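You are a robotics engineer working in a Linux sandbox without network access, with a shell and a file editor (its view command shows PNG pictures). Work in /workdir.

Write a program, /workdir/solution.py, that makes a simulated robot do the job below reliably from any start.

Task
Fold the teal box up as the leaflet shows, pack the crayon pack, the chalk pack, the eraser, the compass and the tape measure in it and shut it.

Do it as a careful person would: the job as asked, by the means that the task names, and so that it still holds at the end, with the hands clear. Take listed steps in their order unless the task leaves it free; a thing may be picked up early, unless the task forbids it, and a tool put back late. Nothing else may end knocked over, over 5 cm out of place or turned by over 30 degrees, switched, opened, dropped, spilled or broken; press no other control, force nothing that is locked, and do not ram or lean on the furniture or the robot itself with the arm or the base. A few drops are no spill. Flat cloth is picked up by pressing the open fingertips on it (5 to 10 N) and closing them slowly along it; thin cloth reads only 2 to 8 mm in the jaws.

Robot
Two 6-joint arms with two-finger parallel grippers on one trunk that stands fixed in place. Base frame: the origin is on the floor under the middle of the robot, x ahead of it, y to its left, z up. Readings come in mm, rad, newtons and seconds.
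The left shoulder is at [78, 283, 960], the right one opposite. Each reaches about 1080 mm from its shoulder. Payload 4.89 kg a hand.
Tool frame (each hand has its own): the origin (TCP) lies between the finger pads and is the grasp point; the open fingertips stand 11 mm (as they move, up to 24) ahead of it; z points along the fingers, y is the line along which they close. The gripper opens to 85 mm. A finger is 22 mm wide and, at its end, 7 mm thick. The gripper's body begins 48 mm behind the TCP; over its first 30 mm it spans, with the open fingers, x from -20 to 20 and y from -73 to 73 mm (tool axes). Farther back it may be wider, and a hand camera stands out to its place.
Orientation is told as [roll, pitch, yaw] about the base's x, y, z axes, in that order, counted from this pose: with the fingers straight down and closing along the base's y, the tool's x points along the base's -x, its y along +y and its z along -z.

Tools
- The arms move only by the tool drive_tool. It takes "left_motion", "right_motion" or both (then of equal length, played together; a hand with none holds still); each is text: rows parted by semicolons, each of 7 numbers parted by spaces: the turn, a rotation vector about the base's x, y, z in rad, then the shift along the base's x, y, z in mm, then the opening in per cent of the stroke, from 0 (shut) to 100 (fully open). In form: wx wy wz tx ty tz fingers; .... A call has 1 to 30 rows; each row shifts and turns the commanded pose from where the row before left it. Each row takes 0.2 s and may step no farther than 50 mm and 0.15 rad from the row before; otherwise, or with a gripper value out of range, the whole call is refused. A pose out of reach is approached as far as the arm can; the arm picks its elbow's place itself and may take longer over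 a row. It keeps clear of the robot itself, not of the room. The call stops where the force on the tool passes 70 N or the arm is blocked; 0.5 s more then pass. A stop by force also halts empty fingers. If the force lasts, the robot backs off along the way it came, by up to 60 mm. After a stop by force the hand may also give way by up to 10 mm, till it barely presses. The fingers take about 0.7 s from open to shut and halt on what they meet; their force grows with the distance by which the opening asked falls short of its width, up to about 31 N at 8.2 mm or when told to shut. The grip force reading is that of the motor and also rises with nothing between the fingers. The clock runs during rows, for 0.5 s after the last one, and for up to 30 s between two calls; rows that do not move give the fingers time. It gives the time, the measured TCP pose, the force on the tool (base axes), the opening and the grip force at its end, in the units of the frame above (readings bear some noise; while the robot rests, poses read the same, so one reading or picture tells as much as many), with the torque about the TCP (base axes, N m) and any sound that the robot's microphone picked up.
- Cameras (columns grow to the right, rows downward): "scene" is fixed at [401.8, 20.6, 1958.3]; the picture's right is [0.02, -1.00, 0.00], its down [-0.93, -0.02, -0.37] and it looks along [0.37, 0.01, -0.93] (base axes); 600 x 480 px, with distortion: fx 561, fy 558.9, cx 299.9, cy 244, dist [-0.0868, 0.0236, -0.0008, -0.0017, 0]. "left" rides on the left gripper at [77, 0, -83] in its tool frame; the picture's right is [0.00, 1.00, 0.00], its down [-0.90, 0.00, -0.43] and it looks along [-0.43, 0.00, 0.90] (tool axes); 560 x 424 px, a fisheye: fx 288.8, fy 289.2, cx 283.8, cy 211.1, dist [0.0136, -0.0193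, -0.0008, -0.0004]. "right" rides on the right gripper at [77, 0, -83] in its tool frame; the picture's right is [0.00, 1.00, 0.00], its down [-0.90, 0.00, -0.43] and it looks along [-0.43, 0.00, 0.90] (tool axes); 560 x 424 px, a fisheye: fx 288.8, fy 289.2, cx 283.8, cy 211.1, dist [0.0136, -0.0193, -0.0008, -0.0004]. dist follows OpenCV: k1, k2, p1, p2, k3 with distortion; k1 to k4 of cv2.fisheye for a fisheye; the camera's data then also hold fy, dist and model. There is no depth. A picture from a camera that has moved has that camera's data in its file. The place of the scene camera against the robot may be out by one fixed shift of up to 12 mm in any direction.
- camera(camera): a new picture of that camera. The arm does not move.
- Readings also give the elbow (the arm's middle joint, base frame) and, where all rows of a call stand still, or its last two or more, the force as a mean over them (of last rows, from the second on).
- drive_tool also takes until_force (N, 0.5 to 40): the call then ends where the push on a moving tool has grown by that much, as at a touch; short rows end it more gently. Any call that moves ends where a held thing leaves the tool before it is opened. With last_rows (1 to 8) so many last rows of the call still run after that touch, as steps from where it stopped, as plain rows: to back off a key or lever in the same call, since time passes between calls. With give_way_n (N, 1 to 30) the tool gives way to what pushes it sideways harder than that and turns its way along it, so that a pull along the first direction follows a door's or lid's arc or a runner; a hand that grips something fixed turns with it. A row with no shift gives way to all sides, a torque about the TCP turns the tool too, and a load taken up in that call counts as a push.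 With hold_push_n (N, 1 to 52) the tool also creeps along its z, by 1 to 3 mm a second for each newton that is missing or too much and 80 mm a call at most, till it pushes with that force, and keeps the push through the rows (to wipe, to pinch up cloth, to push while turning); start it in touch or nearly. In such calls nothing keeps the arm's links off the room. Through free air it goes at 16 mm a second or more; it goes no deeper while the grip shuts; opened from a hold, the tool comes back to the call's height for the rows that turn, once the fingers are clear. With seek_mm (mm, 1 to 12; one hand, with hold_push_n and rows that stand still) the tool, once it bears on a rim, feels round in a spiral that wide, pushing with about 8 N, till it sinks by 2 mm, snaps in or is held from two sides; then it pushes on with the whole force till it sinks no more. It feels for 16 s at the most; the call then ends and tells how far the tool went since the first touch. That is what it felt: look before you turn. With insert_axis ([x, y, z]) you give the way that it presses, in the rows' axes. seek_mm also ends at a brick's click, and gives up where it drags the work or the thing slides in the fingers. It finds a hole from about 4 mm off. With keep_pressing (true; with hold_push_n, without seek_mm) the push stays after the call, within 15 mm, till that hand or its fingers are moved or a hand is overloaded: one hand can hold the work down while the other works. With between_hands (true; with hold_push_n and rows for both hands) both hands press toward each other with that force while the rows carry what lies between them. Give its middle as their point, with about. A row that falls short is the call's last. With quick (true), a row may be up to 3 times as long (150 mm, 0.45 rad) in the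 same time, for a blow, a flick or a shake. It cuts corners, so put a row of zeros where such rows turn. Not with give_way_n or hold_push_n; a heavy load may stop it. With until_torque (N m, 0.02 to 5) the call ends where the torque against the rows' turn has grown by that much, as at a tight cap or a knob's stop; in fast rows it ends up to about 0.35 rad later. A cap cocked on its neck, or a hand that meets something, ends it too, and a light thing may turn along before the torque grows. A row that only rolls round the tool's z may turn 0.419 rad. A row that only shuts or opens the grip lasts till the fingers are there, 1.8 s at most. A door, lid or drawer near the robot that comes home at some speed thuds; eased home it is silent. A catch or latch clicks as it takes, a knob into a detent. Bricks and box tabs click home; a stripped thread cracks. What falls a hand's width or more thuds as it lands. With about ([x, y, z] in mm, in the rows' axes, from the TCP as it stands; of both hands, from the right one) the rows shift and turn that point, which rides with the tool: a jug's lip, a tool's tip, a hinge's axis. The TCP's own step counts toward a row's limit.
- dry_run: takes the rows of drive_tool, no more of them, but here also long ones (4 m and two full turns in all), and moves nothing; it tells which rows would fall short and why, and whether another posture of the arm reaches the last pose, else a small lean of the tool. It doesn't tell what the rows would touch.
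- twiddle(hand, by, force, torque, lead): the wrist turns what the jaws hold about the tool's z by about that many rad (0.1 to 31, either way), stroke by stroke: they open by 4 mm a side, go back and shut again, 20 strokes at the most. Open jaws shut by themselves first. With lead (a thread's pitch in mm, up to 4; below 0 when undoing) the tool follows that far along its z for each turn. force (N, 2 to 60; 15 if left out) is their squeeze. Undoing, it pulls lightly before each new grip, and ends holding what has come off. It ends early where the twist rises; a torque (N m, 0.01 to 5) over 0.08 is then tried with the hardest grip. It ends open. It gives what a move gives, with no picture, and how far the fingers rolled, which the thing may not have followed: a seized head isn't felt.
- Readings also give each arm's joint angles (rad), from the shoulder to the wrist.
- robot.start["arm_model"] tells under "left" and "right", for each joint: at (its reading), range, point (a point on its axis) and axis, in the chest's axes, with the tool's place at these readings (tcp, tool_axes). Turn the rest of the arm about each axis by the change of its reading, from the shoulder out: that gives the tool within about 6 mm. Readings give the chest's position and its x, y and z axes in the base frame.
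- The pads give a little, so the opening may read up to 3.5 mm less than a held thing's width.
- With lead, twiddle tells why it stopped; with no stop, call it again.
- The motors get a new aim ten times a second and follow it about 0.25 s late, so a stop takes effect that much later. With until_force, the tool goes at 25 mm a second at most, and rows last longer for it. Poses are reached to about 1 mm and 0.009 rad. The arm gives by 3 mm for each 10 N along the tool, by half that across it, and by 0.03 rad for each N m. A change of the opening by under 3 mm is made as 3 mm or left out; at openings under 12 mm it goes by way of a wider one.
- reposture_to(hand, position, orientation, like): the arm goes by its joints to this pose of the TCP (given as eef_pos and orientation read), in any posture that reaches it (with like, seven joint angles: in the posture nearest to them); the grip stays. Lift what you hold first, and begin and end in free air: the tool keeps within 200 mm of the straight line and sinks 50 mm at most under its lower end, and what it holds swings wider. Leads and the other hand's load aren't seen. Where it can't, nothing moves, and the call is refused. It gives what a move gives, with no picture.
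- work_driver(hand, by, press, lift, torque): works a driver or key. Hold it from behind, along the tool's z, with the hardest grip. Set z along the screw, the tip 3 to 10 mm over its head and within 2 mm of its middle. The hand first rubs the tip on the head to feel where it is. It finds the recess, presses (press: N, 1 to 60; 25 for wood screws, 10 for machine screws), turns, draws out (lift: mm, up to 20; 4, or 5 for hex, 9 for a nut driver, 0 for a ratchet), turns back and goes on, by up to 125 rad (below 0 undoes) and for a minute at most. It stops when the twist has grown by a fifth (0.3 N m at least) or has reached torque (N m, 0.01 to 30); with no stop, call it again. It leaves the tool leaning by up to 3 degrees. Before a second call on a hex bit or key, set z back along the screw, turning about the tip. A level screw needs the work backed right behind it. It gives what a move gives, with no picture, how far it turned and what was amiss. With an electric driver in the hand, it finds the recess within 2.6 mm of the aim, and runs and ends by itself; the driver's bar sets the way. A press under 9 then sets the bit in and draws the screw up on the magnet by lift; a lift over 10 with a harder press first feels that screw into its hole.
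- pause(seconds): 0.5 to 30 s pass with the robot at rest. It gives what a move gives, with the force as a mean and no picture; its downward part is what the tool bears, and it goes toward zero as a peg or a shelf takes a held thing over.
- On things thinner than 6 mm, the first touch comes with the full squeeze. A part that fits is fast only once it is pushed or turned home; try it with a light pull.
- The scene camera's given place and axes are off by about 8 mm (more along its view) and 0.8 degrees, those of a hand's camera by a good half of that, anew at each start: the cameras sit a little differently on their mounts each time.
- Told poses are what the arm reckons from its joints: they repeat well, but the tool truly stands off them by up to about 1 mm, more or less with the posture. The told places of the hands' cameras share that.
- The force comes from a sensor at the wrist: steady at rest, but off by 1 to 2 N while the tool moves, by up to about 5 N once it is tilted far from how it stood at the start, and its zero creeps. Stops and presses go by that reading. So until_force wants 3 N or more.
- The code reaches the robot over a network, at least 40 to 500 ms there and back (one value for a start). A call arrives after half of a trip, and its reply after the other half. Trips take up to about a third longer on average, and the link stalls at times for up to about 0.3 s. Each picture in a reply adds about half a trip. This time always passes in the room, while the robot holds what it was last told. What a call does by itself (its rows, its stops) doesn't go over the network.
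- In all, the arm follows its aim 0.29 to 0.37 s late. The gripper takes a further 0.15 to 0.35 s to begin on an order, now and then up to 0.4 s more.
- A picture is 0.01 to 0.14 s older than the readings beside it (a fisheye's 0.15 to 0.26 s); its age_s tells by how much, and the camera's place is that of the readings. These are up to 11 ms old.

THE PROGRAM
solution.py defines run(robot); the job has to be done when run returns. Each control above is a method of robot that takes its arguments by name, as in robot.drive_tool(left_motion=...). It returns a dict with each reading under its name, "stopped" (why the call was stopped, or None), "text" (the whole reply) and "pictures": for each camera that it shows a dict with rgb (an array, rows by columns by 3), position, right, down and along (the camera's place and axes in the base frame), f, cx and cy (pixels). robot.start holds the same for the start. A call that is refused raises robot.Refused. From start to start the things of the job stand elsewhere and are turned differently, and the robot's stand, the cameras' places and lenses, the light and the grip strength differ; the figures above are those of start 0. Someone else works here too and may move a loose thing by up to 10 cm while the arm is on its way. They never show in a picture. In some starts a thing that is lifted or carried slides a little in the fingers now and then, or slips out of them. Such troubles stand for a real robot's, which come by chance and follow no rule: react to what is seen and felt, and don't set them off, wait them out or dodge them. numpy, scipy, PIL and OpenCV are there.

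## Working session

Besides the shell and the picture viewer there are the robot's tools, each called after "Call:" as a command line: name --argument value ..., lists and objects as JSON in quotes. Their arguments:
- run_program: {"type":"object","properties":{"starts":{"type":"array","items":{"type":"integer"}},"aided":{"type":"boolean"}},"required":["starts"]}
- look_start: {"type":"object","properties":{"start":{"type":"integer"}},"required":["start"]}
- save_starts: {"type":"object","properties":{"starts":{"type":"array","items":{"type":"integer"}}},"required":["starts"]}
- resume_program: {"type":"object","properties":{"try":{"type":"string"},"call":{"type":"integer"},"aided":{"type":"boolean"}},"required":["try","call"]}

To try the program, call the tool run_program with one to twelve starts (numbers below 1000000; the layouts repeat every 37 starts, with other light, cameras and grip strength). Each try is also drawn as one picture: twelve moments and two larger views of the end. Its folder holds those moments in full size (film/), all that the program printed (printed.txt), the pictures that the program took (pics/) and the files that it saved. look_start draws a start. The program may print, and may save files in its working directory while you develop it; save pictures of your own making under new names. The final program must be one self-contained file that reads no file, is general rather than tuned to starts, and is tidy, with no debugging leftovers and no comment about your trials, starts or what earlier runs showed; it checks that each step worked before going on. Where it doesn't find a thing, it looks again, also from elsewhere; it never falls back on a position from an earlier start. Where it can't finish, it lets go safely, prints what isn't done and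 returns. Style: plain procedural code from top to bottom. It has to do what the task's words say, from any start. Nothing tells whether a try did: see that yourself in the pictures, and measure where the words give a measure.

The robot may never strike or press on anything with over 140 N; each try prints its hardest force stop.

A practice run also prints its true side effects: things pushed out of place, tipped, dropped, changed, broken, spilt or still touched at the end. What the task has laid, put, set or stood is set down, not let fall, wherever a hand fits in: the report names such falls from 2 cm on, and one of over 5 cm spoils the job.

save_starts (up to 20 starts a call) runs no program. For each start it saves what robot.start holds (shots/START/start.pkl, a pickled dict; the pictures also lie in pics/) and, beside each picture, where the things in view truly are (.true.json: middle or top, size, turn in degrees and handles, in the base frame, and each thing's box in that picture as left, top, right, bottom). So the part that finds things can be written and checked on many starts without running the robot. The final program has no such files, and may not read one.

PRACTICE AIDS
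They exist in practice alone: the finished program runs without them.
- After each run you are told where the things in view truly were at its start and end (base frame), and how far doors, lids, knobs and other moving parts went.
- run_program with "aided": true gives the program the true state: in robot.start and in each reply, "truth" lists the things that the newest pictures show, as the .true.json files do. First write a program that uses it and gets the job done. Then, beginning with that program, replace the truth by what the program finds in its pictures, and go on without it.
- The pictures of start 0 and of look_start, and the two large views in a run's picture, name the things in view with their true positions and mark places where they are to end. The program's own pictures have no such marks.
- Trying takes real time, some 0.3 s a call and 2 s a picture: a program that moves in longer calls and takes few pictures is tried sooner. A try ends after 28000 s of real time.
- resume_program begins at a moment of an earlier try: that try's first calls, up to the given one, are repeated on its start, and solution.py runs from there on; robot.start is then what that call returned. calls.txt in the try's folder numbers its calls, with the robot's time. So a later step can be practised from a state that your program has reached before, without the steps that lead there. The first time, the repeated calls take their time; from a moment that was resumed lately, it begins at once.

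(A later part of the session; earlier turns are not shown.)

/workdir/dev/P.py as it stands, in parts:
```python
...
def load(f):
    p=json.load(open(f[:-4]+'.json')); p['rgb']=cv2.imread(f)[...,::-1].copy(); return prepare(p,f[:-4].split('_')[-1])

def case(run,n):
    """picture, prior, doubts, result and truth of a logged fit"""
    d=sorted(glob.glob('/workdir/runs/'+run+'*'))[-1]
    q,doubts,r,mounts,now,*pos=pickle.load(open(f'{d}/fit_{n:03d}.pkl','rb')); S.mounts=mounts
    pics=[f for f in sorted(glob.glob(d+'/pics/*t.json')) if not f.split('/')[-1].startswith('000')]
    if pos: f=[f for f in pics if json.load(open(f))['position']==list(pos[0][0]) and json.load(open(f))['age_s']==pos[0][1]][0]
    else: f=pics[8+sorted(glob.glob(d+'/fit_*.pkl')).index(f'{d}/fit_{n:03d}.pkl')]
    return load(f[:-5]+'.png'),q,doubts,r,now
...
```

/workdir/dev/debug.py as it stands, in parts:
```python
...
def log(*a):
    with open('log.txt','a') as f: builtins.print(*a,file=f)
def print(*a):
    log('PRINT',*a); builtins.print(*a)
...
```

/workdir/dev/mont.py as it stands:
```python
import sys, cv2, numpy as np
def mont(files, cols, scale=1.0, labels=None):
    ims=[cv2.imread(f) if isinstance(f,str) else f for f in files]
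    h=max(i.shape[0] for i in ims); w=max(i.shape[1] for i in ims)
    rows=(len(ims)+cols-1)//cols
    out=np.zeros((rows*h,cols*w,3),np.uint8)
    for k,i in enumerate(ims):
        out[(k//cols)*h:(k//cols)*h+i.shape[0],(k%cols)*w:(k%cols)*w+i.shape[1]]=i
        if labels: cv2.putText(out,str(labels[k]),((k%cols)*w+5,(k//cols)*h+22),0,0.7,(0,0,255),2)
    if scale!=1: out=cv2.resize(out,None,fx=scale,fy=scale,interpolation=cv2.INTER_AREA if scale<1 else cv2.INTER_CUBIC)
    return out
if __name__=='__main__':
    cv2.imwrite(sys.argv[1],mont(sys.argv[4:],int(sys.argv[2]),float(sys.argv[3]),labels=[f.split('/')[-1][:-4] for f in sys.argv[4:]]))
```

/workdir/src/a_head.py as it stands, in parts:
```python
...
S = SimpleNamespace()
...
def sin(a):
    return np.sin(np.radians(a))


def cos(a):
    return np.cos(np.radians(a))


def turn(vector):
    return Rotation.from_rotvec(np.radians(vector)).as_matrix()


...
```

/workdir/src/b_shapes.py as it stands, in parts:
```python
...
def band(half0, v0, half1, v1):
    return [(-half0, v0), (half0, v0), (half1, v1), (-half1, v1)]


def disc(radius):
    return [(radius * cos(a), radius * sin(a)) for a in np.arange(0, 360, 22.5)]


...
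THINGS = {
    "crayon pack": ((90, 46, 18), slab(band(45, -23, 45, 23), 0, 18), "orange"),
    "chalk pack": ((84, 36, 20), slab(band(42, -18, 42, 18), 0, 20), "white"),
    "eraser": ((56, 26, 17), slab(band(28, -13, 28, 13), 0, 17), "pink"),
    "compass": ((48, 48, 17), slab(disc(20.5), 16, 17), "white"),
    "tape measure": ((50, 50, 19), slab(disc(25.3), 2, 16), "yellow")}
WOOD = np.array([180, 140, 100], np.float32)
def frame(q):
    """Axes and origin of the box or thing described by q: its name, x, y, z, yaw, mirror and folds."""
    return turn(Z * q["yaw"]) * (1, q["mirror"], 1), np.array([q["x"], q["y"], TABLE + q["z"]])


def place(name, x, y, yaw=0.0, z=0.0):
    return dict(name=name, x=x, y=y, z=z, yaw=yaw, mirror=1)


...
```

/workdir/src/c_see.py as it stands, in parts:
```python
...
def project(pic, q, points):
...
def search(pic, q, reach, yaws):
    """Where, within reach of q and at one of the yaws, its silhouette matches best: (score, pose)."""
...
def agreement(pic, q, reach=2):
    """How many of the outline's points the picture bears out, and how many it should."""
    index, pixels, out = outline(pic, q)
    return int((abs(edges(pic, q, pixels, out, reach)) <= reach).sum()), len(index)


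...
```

```bash
cd /workdir; for s in 0 7 8 13 14; do echo == $s; sed -n '/STAGE 5/,$p' runs/061_start$s/log.txt | grep -E "^(FIND|DROP|TROU)|pick:1023|pick:102[4-9]|set_down:1039|left the|pick:1022" | sed -e 's/ \(Fs\|Ns\|Ffe\|Nfe\|Fbe\|Nbe\|Fw\|Nw\|flap\|fw\|top\|in\|bw\|lid\)=[-0-9/]*//g; s/ d([^)]*)//; s/  */ /g; s/find_thing:[0-9]* //; s/the held thing left the tool/LEFT/; s/the call stopped in/@/' | awk '/^FIND/ && /err/ {next} /pick:1023/ && !/LEFT/ {print $1,$3,$NF; next} /pick:1022/ && !/UF/ {next} {print}' | cut -c1-130; done
```

```text
== 0
m220 pick:1023 o50.0
DROP tape measure [226, 228, 230] vd -85 h 93 moving False (array([ 66.7, -161.2, 9. ]), -179.0, 180, [740.0, 759.0]) =89
m238 pick:1023 o47.6
 m239 568s set_down:1039 r[44.1 33.8 92.1] F[-0.8 0.7 -0.8] o47.6 
m252 pick:1023 o45.8
DROP crayon pack [257, 259, 261] vd 184 h 165 moving True (array([ 18. , 189.9, 12. ]), 11.0, 0, [743.0, 761.0]) p=93
m269 pick:1023 o0.0
 m270 627s pick:1026 l[107.7 371.4 24. ] F[-0.4 -0. 0.8] o49.7 
 m271 628s pick:1027 l[108. 371.5 93.9] F[-0.8 -0.1 -0.2] o49.7 
m278 pick:1023 o53.9
DROP eraser [284, 286, 288] vd -52 h 93 moving False (array([ -29.4, -108.7, 8. ]), -8.0, 180, [740.0, 757.0]) =93
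== 7
m209 pick:1023 o49.6
DROP tape measure [214, 216, 218] vd -40 h 93 moving True (array([-33.8, -24.3, 12. ]), 35.0, 180, [743.0, 762.0]) =89
m226 pick:1023 o47.6
DROP compass [232, 234, 236] vd -78 h 93 moving True (array([ 139.2, -297.9, 8. ]), -164.0, 0, [740.0, 757.0]) =89
FIND 242 561s crayon pack None None ([848.0, 437.0, 749.0], 0)
m249 pick:1023 o36.0
DROP chalk pack [255, 257, 259] vd 73 h 160 moving False (array([ 2.9, 53.7, 13. ]), -1.0, 0, [743.0, 763.0]) p=92
m268 pick:1023 o54.1
DROP eraser [273, 275, 277] vd -68 h 93 moving True (array([ 3.3, -101.7, 13. ]), 180.0, 90, [740.0, 766.0]) =89
== 8
m217 pick:1023 o49.5
 m218 497s set_down:1039 r[-43.4 -28.2 92. ] F[ 0.2 -0.3 -0.3] o49.5 
m230 pick:1023 o47.6
DROP compass [236, 238, 240] vd -79 h 93 moving False (array([ -26.4, -122.9, 8. ]), 170.0, 180, [740.0, 757.0]) =89
 m248 548s pick:1022 l[ 46.3 470.3 36.8] F[-0.8 -1.2 2.7] o60.5 stopped in row 1 (left hand): UF
 m249 549s pick:1027 l[ 46.1 470.3 105.9] F[-0.3 -0.8 -0.4] o60.5 
m256 pick:1023 o35.9
DROP chalk pack [261, 263, 265] vd 106 h 158 moving True (array([ 3.9, 101.9, 21. ]), 165.0, 15, [744.0, 778.0]) =86
m274 pick:1023 o53.8
DROP eraser [280, 282, 284] vd -69 h 93 moving False (array([ 46.6, -38.4, 11. ]), 179.0, 180, [743.0, 760.0]) =89
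== 13
m252 pick:1023 o49.9
DROP tape measure [257, 259, 261] vd -39 h 93 moving True (array([ 71.4, -139.5, 9. ]), -85.0, 180, [740.0, 759.0]) =89
m269 pick:1023 o47.6
DROP compass [275, 277, 279] vd -102 h 93 moving True (array([ 186.3, -386.7, 8. ]), 79.0, 0, [740.0, 757.0]) =89
m288 pick:1023 o46.0
DROP crayon pack [294, 296, 298] vd 299 h 162 moving True (array([ 56.1, 514.3, 9. ]), 133.0, 0, [740.0, 758.0]) =44
m306 pick:1023 o35.9
DROP chalk pack [311, 313, 315] vd 294 h 164 moving True (array([-72.7, 324.1, 10. ]), 74.0, 0, [740.0, 760.0]) =44
m324 pick:1023 o53.8
DROP eraser [330, 332, 334] vd -102 h 93 moving False (array([ -20.8, -101.6, 8. ]), -9.0, 0, [740.0, 757.0]) =89
== 14
TROUBLE the tape measure was not found
m214 pick:1023 o47.5
DROP compass [219, 221, 223] vd -11 h 93 moving True (array([-10.5, -31.1, 11. ]), 54.0, 0, [743.0, 760.0]) p=92
m232 pick:1023 o46.1
DROP crayon pack [237, 239, 241] vd 257 h 163 moving True (array([ 87.2, 347.8, 9. ]), -43.0, 0, [740.0, 758.0]) =92
m249 pick:1023 o36.0
DROP chalk pack [254, 256, 258] vd 86 h 112 moving True (array([ 15.4, 117.4, 15. ]), 21.0, 3, [744.0, 767.0]) n=87
m267 pick:1023 o53.5
DROP eraser [272, 274, 276] vd -104 h 93 moving True (array([ 1.1, -137.9, 8. ]), 8.0, 0, [740.0, 757.0]) =89
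```

```bash
cd /workdir; f() { sed -n "/^ m$2 /,/^ m$3 /p" runs/061_start$1/log.txt | sed -e 's/ \(Fs\|Ns\|Ffe\|Nfe\|Fbe\|Nbe\|Fw\|Nw\|flap\|fw\|top\|in\|bw\|lid\)=[-0-9/]*//g; s/ d([^)]*)//; s/  */ /g' | cut -c1-160; echo; }; f 13 269 274; f 13 288 293; f 7 226 231; sed -n '/STAGE 5/,$p' runs/061_start14/log.txt | head -22 | sed -e 's/ \(Fs\|Ns\|Ffe\|Nfe\|Fbe\|Nbe\|Fw\|Nw\|flap\|fw\|top\|in\|bw\|lid\)=[-0-9/]*//g; s/ d([^)]*)//; s/  */ /g' | cut -c1-160; grep -h THINGS runs/061*/log.txt | cut -c1-190; grep -c "left the" runs/061*/log.txt
```

```text
 m269 582s pick:1023 r[ 186.8 -389.3 22.4] F[ 1. -0.2 0.3] o47.6 
 m271 586s drop_test:1259 r[ 74.1 -57. 92.9] F[ 0.1 -0.3 -0.1] o60.1 
 m272 588s drop_test:1261 r[ 74.2 -57.1 92.9] F[ 0. -0.4 -0.3] o60.1 
 m273 589s drop_test:1261 r[ 74. -56.6 214.6] F[ 0.5 -0.1 -0.2] o60.1 
 m274 592s drop_test:1264 r[-16.1 -82.5 225.4] F[ 0.6 -1. -0.3] o84.6 

 m288 618s pick:1023 l[ 68.8 499.3 22.2] F[-0.1 0.3 -0.3] o46.0 
 m290 622s drop_test:1259 l[ 19.6 253.6 162. ] F[-0.4 0.4 -0.1] o57.7 
 m291 623s drop_test:1261 l[ 19.5 253.7 161.9] F[-0.3 0.6 -0.1] o57.7 
 m292 624s drop_test:1261 l[ 19.5 254. 214.7] F[ 0.2 0.3 -0.4] o57.7 
 m293 626s drop_test:1264 l[-15.7 151.9 225.7] F[0.7 0.9 0.3] o85.0 

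 m226 529s pick:1023 r[ 131. -293.1 21.9] F[-0. 0.2 0. ] o47.6 
 m228 534s drop_test:1259 r[ -7.9 -33.3 93.2] F[ 0.4 0.3 -1.2] o59.5 
 m229 535s drop_test:1261 r[ -7.8 -33.4 93.2] F[-0. 0.2 -1.1] o59.5 
 m230 536s drop_test:1261 r[ -8. -33.5 214.5] F[-0. 0.5 -1.4] o59.5 
 m231 540s drop_test:1264 r[-16.1 -80.5 226. ] F[-0.1 0.2 -1.1] o85.3 

STAGE 5 call 201 468s drop test
 m202 473s park:456 l[-365.8 304.5 259.9] F[ 0.3 0.2 -0.5] o0.0 r[-353.3 -536.6 260.3] F[-0. 0.2 -0.3] o0.0 
 m204 474s park:456 l[-365.8 304.4 260. ] F[ 0.2 0.4 -0.4] o0.0 r[-353.5 -536.6 260.2] F[-0.1 0.3 -0.4] o0.0 
 m206 476s park:456 l[-365.8 304.4 260. ] F[ 0.4 0.1 -0.5] o0.0 r[-353.5 -536.6 260.2] F[ 0. -0.1 -0.3] o0.0 
TROUBLE the tape measure was not found
 m208 480s spot:977 r[ 158.2 -374.6 194.8] F[ 0.4 -0.1 0. ] o0.0 
FIND 209 480s find_thing:1238 compass (912,-264,0) s0.90 a(20, 20) err(0.2,0.6,-17) z8 
 m210 482s pick:1012 r[ 156.1 -372.9 92.1] F[ 0.2 -0.2 0.3] o61.9 
FIND 211 482s find_thing:1238 compass (912,-263,0) s0.89 a(14, 19) err(-0.3,-0.3,-17) z8 
 m212 484s pick:1021 r[ 156. -371.7 52.5] F[0.2 0. 0.6] o61.9 
 m213 486s pick:1022 r[ 155.9 -371.9 22.7] F[0.2 0. 0.4] o61.9 
 m214 488s pick:1023 r[ 155.9 -371.9 22.8] F[ 0.1 -0.1 0.3] o47.5 
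 m215 493s drop_test:1259 r[-43.3 32.6 93.6] F[-0. 0.1 -0.1] o60.5 
 m216 495s drop_test:1261 r[-44.3 33.2 93.3] F[ 0.7 -0.2 0. ] o60.5 
 m217 496s drop_test:1261 r[-44.6 32.7 215.4] F[ 0.4 0.6 -0.2] o60.5 
 m218 500s drop_test:1264 r[-16.4 -14.1 226.5] F[ 0.2 0.7 -0.2] o85.2 
 m220 504s drop_test:1264 r[-11.2 37.1 201.5] F[ 0.2 -0.1 0.2] o85.2 
 m222 509s drop_test:1264 r[-12.5 -60.2 201.1] F[0.1 0.6 0.1] o85.2 
DROP compass [219, 221, 223] vd -11 h 93 moving True (array([-10.5, -31.1, 11. ]), 54.0, 0, [743.0, 760.0]) p=92
 m224 512s drop_test:1271 r[-17. -15. 239.1] F[ 0.3 0.1 -0.3] o0.0 
 m225 514s aside:451 r[ -59.2 -263.5 224.3] F[0.7 0.5 0.2] o0.0 
 m226 518s spot:977 l[ 99.2 424.7 193.9] F[-0.2 0.4 -0.7] o0.0 
THINGS {'crayon pack': (930, 499, 0.82), 'chalk pack': (897, 358, 0.84), 'eraser': (904, -220, 0.84), 'compass': (943, -294, 0.87), 'tape measure': (816, -343, 0.58)} work 770.0 -15 [ -1.6  
THINGS {'crayon pack': (825, 528, 0.87), 'chalk pack': (752, 435, 0.89), 'eraser': (911, -177, 0.84), 'compass': (836, -231, 0.88), 'tape measure': (682, -305, 0.69)} work 756.7803271105132 
THINGS {'crayon pack': (869, 563, 0.84), 'chalk pack': (880, 442, 0.88), 'eraser': (707, -173, 0.86), 'compass': (881, -383, 0.86), 'tape measure': (902, -178, 0.66)} work 767.0 60 [  0.2   
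THINGS {'crayon pack': (860, 428, 0.85), 'chalk pack': (754, 363, 0.89), 'eraser': (768, -315, 0.73), 'compass': (810, -408, 0.9), 'tape measure': (907, -233, 0.62)} work 760.8284186289287 -
THINGS {'crayon pack': (752, 423, 0.86), 'chalk pack': (788, 319, 0.87), 'eraser': (860, -424, 0.84), 'compass': (810, -336, 0.89), 'tape measure': (673, -313, 0.59)} work 758.2631833282221 
THINGS {'crayon pack': (842, 435, 0.82), 'chalk pack': (702, 296, 0.86), 'eraser': (782, -378, 0.86), 'compass': (961, -476, 0.89), 'tape measure': (926, -305, 0.6)} work 770.0 -80 [ 0.2 -1.
THINGS {'crayon pack': (866, 534, 0.85), 'chalk pack': (720, 543, 0.87), 'eraser': (723, -143, 0.84), 'compass': (914, -265, 0.75), 'tape measure': None} work 752.0 110 [  4.2  -1.5   0.1  -
THINGS {'crayon pack': (845, 333, 0.86), 'chalk pack': (738, 353, 0.85), 'eraser': (911, -322, 0.84), 'compass': (814, -330, 0.88), 'tape measure': (950, -486, 0.55)} work 770.0 -50 [  1.3  
THINGS {'crayon pack': (870, 419, 0.82), 'chalk pack': (737, 432, 0.9), 'eraser': (711, -297, 0.88), 'compass': (789, -301, 0.91), 'tape measure': (797, -390, 0.45)} work 770.0 -30 [ -0.3   
THINGS {'crayon pack': (948, 452, 0.83), 'chalk pack': (730, 452, 0.85), 'eraser': (832, -280, 0.86), 'compass': (956, -254, 0.91), 'tape measure': (821, -354, 0.5)} work 770.0 -30 [ -0.4  -
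THINGS {'crayon pack': (913, 478, 0.89), 'chalk pack': (691, 423, 0.9), 'eraser': (761, -207, 0.82), 'compass': (909, -248, 0.87), 'tape measure': (790, -349, 0.64)} work 770.0 50 [  1.7   2
THINGS {'crayon pack': (856, 502, 0.85), 'chalk pack': (728, 436, 0.89), 'eraser': (908, -189, 0.86), 'compass': (776, -227, 0.89), 'tape measure': (761, -334, 0.7)} work 770.0 30 [ 3.4  0.9
runs/061_start0/log.txt:0
runs/061_start1/log.txt:0
runs/061_start10/log.txt:0
runs/061_start11/log.txt:0
runs/061_start12/log.txt:0
runs/061_start13/log.txt:0
runs/061_start14/log.txt:0
runs/061_start3/log.txt:0
runs/061_start4/log.txt:0
runs/061_start6/log.txt:0
runs/061_start7/log.txt:0
runs/061_start8/log.txt:0
```

```bash
cd /workdir; cat >> dev/P.py <<'E'

def dcase(run,n):
    d=sorted(glob.glob('/workdir/runs/'+run))[-1]
    box,name,things,mounts,now,pos=pickle.load(open(f'{d}/fit_{n:03d}d.pkl','rb')); S.mounts=mounts; S.box=box; S.things=things
    f=[f for f in sorted(glob.glob(d+'/pics/*t.json'))[::-1] if (lambda j:j['position']==list(pos[0]) and j['age_s']==pos[1])(json.load(open(f)))][0]
    return load(f[:-5]+'.png'),name,now
def drops():
    import re
    for f in sorted(glob.glob('/workdir/runs/061*/log.txt')):
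        for l in open(f):
            m=re.match(r'DROP (.*) \[(\d+), (\d+), (\d+)\]',l)
            if m: yield f.split('/')[-2],m[1],[int(x) for x in m.groups()[1:]]
def bright(pic): return np.clip(255*(pic['rgb'][...,::-1]/255.)**.75,0,255).astype(np.uint8)
E
cat > /tmp/a.py <<'E'
exec(open('/workdir/dev/P.py').read())
ims=[];labs=[]
for run,name,ns in drops():
    pic,_,now=dcase(run,ns[0]); t=now.get(name)
    if not t or t['tilt']<3: continue
    u,v=project(pic,{},np.array(t['centre'])).astype(int); im=np.pad(bright(pic),((80,80),(80,80),(0,0)))
    ims.append(cv2.resize(im[v+10:v+150,u+10:u+150],None,fx=2,fy=2,interpolation=cv2.INTER_CUBIC)); labs.append(f"{run[9:]} {name[:6]} {t['tilt']}")
cv2.imwrite('/workdir/v/a.png',mont(ims,6,1,labs))
E
python3 /tmp/a.py
```

```text
(no output)
```

View /workdir/v/a.png

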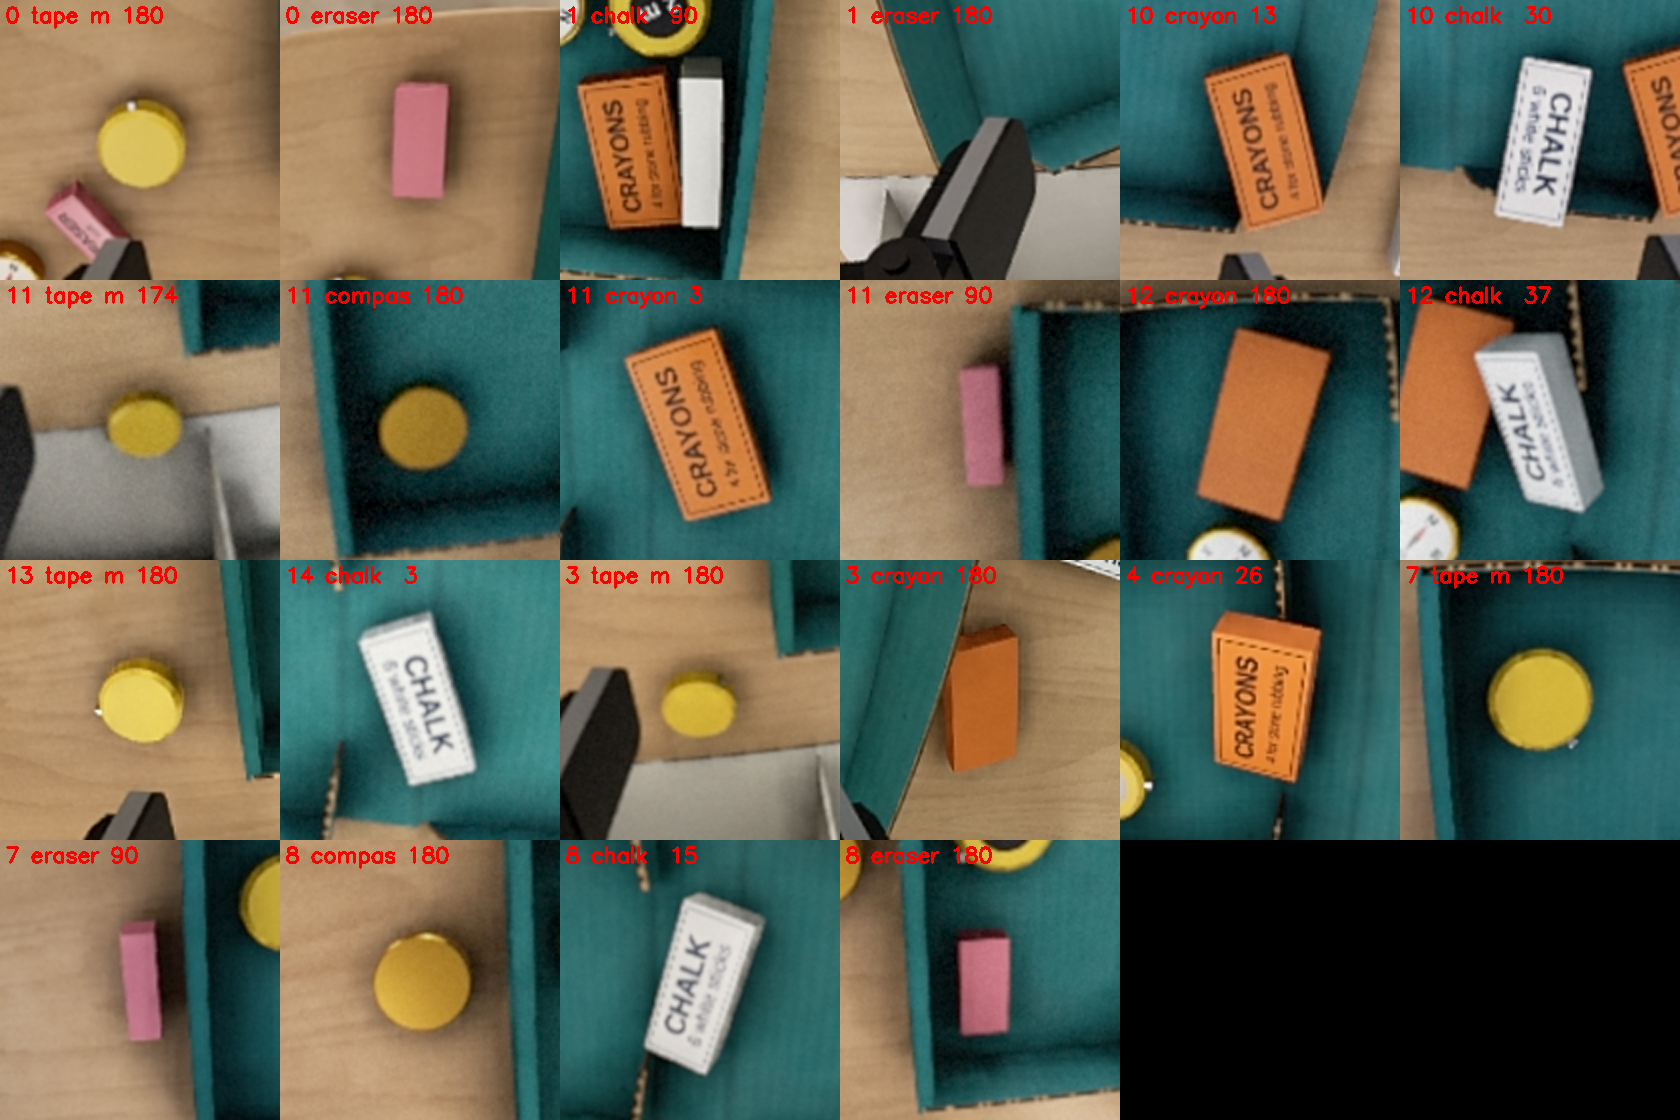

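```bash
cd /workdir; cat > /tmp/a.py <<'E'
exec(open('/workdir/dev/P.py').read())
pic,q,doubts,r,now=case('061_start6',262)
u,v=project(pic,r,frame(r)[1]+frame(r)[0]@np.array([-137,212,0])).astype(int)
im=np.pad(bright(pic),((80,80),(80,80),(0,0)))
ims=[cv2.resize(im[v+10:v+150,u+10:u+150],None,fx=4,fy=4,interpolation=cv2.INTER_CUBIC)]
f=sorted(glob.glob('/workdir/runs/061_start14/pics/*scene.png'))[1]
pic=load(f); S.mounts=pickle.load(open('/workdir/runs/061_start14/stage1.pkl','rb'))[0]['mounts']
u,v=project(pic,{},np.array([699,-221,750.])).astype(int)
for im in (bright(pic),np.dstack([pic['like']['yellow']*255]*3).astype(np.uint8)):
    ims.append(cv2.resize(im[v-35:v+35,u-35:u+35],None,fx=8,fy=8,interpolation=cv2.INTER_CUBIC))
sc,q=search(pic,place('tape measure',790,0),240,[0]); print(sc,q,agreement(pic,q,3))
cv2.imwrite('/workdir/v/a.png',mont(ims,3,1))
E
python3 /tmp/a.py
```

```text
0.2729600667953491 {'name': 'tape measure', 'x': np.int64(698), 'y': np.int64(-218), 'z': 0.0, 'yaw': 0, 'mirror': 1} (22, 32)
```

View /workdir/v/a.png

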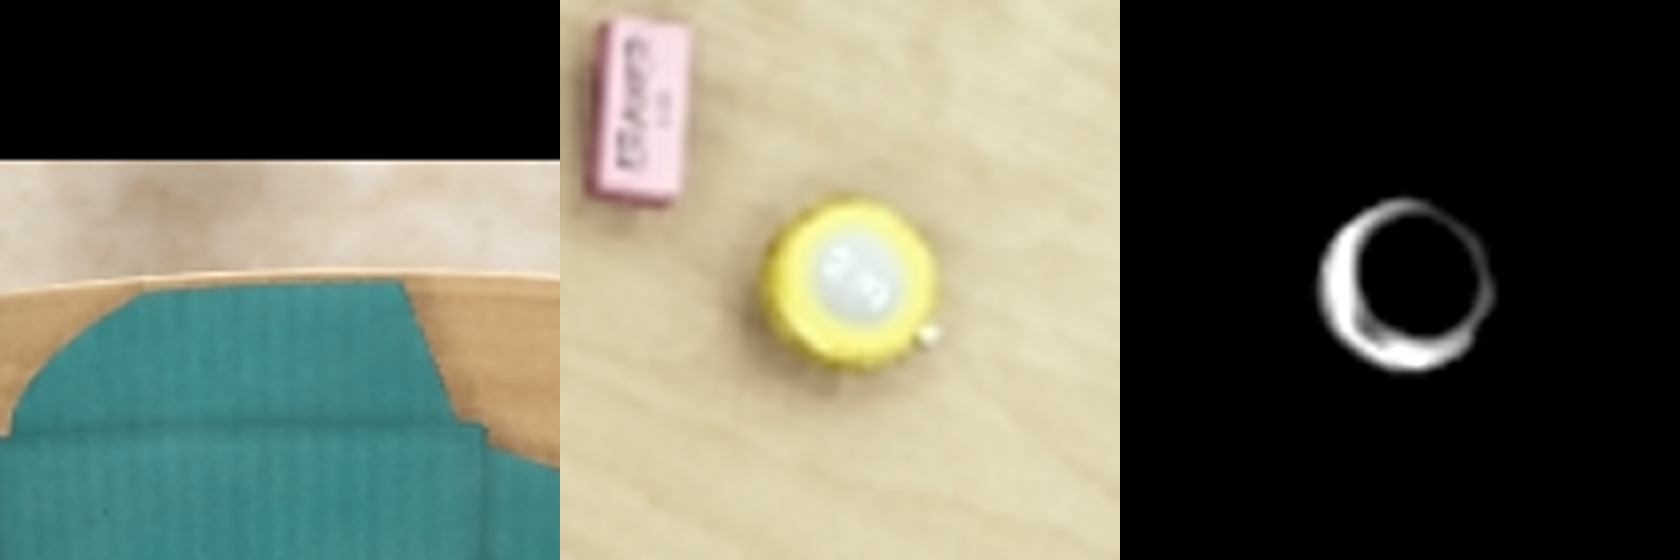

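```bash
cd /workdir; python3 - <<'E'
import glob,re
for f in sorted(glob.glob('runs/06[01]*/log.txt')):
    out=[]
    for l in open(f):
        if 'pry:663' in l or 'pry:665' in l:
            m=re.findall(r'\[([^\]]*)\]',l); p=[float(x) for x in m[0].split()]; F=[float(x) for x in m[1].split()]
            if abs(p[0])>100: out.append(('| ' if '663' in l else '')+f"{p[2]:.1f}/{F[2]:.0f}")
    print(f[5:16],' '.join(out))
E
python3 -c "
import numpy as np
print(24.5*np.cos(np.radians(25))+6*np.sin(np.radians(25)))"
```

```text
060_start17 | 24.2/2 24.7/0 | 22.6/0 21.0/3 | 24.2/2 24.9/-0 | 23.3/-1 22.0/4
060_start2/ | 23.7/3 24.0/0 | 23.6/3 23.6/11 | 23.3/2 24.3/2 | 23.5/3 23.3/9
060_start5/ | 22.9/1 24.7/0 | 22.8/0 22.8/10 | 23.4/-2 24.3/-1 | 23.2/0 22.9/5
060_start9/ | 23.0/0 23.6/-0 | 22.9/2 23.0/7 | 22.8/0 24.3/-0 | 23.0/1 23.0/7
061_start0/ | 23.1/-1 24.3/-1 | 22.6/-2 19.9/-1 | 23.6/0 24.8/0 | 23.1/1 19.7/1
061_start1/ | 23.9/4 24.9/1 | 23.6/4 23.8/12 | 23.1/-1 24.3/-1 | 23.7/-1 23.2/9
061_start10 | 23.3/3 23.9/1 | 21.9/1 20.1/5 | 23.5/2 24.0/1 | 22.3/2 21.4/8
061_start11 | 23.0/-0 23.5/-0 | 23.0/2 23.0/8 | 23.2/2 24.0/1 | 22.9/2 22.7/8
061_start12 | 23.6/0 23.7/1 | 23.6/3 23.6/9 | 23.5/1 25.3/2 | 23.3/2 23.2/8
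061_start13 | 23.7/2 24.4/1 | 22.5/0 21.2/5 | 23.5/1 23.8/1 | 22.4/1 21.3/5
061_start14 | 22.9/0 24.0/-1 | 22.5/2 22.7/8 | 23.3/-0 24.3/-1 | 22.9/0 22.8/5
061_start3/ | 24.2/2 24.7/-0 | 22.0/-1 20.9/3 | 24.1/4 24.8/2 | 23.1/1 22.1/10
061_start4/ | 22.9/-2 23.7/-2 | 23.3/-0 23.5/7 | 23.2/0 24.1/-1 | 23.1/1 23.3/7
061_start6/ | 23.2/2 23.9/1 | 22.8/1 21.2/3 | 23.7/0 24.1/-0 | 23.2/0 21.7/6 | 23.1/-0 21.7/6 | 22.8/-0 21.5/9 | 23.1/-0 21.9/9 | 23.2/-0 22.0/9
061_start7/ | 23.7/3 24.5/1 | 23.6/4 23.5/8 | 23.7/4 24.9/2 | 23.6/5 23.6/9
061_start8/ | 24.1/2 24.0/2 | 23.5/3 23.6/8 | 23.7/2 24.1/2 | 23.6/3 23.5/9
24.74025035284212
```

```bash
cd /workdir; cat > /tmp/a.py <<'E'
exec(open('/workdir/dev/P.py').read())
import collections
H=collections.defaultdict(list)
def norm(pic):
    rgb = cv2.GaussianBlur(pic["rgb"].astype(np.float32), (0, 0), 0.7)
    hue = -np.diff(np.log(rgb + 6), axis=2)
    wood = rgb[(np.linalg.norm(hue + np.diff(np.log(WOOD)), axis=2) < 0.17) & (rgb[..., 0] > 70)]
    if len(wood) > 4000: rgb *= WOOD / np.median(wood, 0)
    return rgb
def collect(pic,now,tag):
    rgb=norm(pic); hue=-np.diff(np.log(rgb+6),axis=2)
    for n,t in now.items():
        if n not in THINGS or min(t['tilt'],180-t['tilt'])>2: continue
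        L,W,Hh=THINGS[n][0]; R=turn(Z*t['yaw']); c=np.array(t['centre'])
        ol=np.array(disc(L/2) if L==W else band(L/2,-W/2,L/2,W/2))
        pts=np.array([c+R@(x,y,z) for x,y in ol for z in (-Hh/2,Hh/2)])
        px=project(pic,{},pts)
        if px.min()<5 or px[:,0].max()>550 or px[:,1].max()>(470 if tag=='s' else 240): continue
        m=np.zeros(hue.shape[:2],np.uint8); cv2.fillConvexPoly(m,cv2.convexHull(px.astype(np.int32)),1)
        k=3 if tag=='s' else 5
        inn=cv2.erode(m,np.ones((k,k)))>0; ring=(cv2.dilate(m,np.ones((k+10,k+10)))>0)&(cv2.dilate(m,np.ones((k+2,k+2)))==0)
        ok=rgb.max(2)>35
        for key,mm in ((n,inn),('ring',ring)):
            a=hue[mm&ok]; H[key,tag].append(a[np.random.permutation(len(a))[:400]])
for run,name,ns in drops():
    for n in ns[:2]:
        pic,_,now=dcase(run,n); collect(pic,now,'h')
for d in sorted(glob.glob('/workdir/runs/06[01]*')):
    S.mounts=pickle.load(open(d+'/stage1.pkl','rb'))[0]['mounts']; s=d.split('start')[1]
    t=json.load(open(glob.glob(f'/workdir/shots/{s}/pics/*scene.true.json')[0])); t=t['things'] if isinstance(t,dict) else t
    collect(load(sorted(glob.glob(d+'/pics/*scene.png'))[1]),{x['name']:x for x in t},'s')
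ims=[];labs=[]
for tag in 'hs':
  for k in (*THINGS,'ring'):
    a=np.vstack(H[k,tag]); h,_,_=np.histogram2d(a[:,1],a[:,0],bins=(135,135),range=((-0.6,2.1),(-1.35,1.35)))
    im=cv2.applyColorMap(np.clip(np.log1p(h)*50,0,255).astype(np.uint8),cv2.COLORMAP_TURBO)[::-1]; im=cv2.resize(im,None,fx=2,fy=2,interpolation=cv2.INTER_NEAREST).copy()
    for x in (-1,-.5,0,.5,1): im[::3,int((x+1.35)*100)]=255
    for y in (-.5,0,.5,1,1.5): im[269-int((y+.6)*100),::3]=255
    ims.append(im); labs.append(k+tag)
cv2.imwrite('/workdir/v/a.png',mont(ims,6,1,labs))
E
python3 /tmp/a.py
```

```text
(no output)
```

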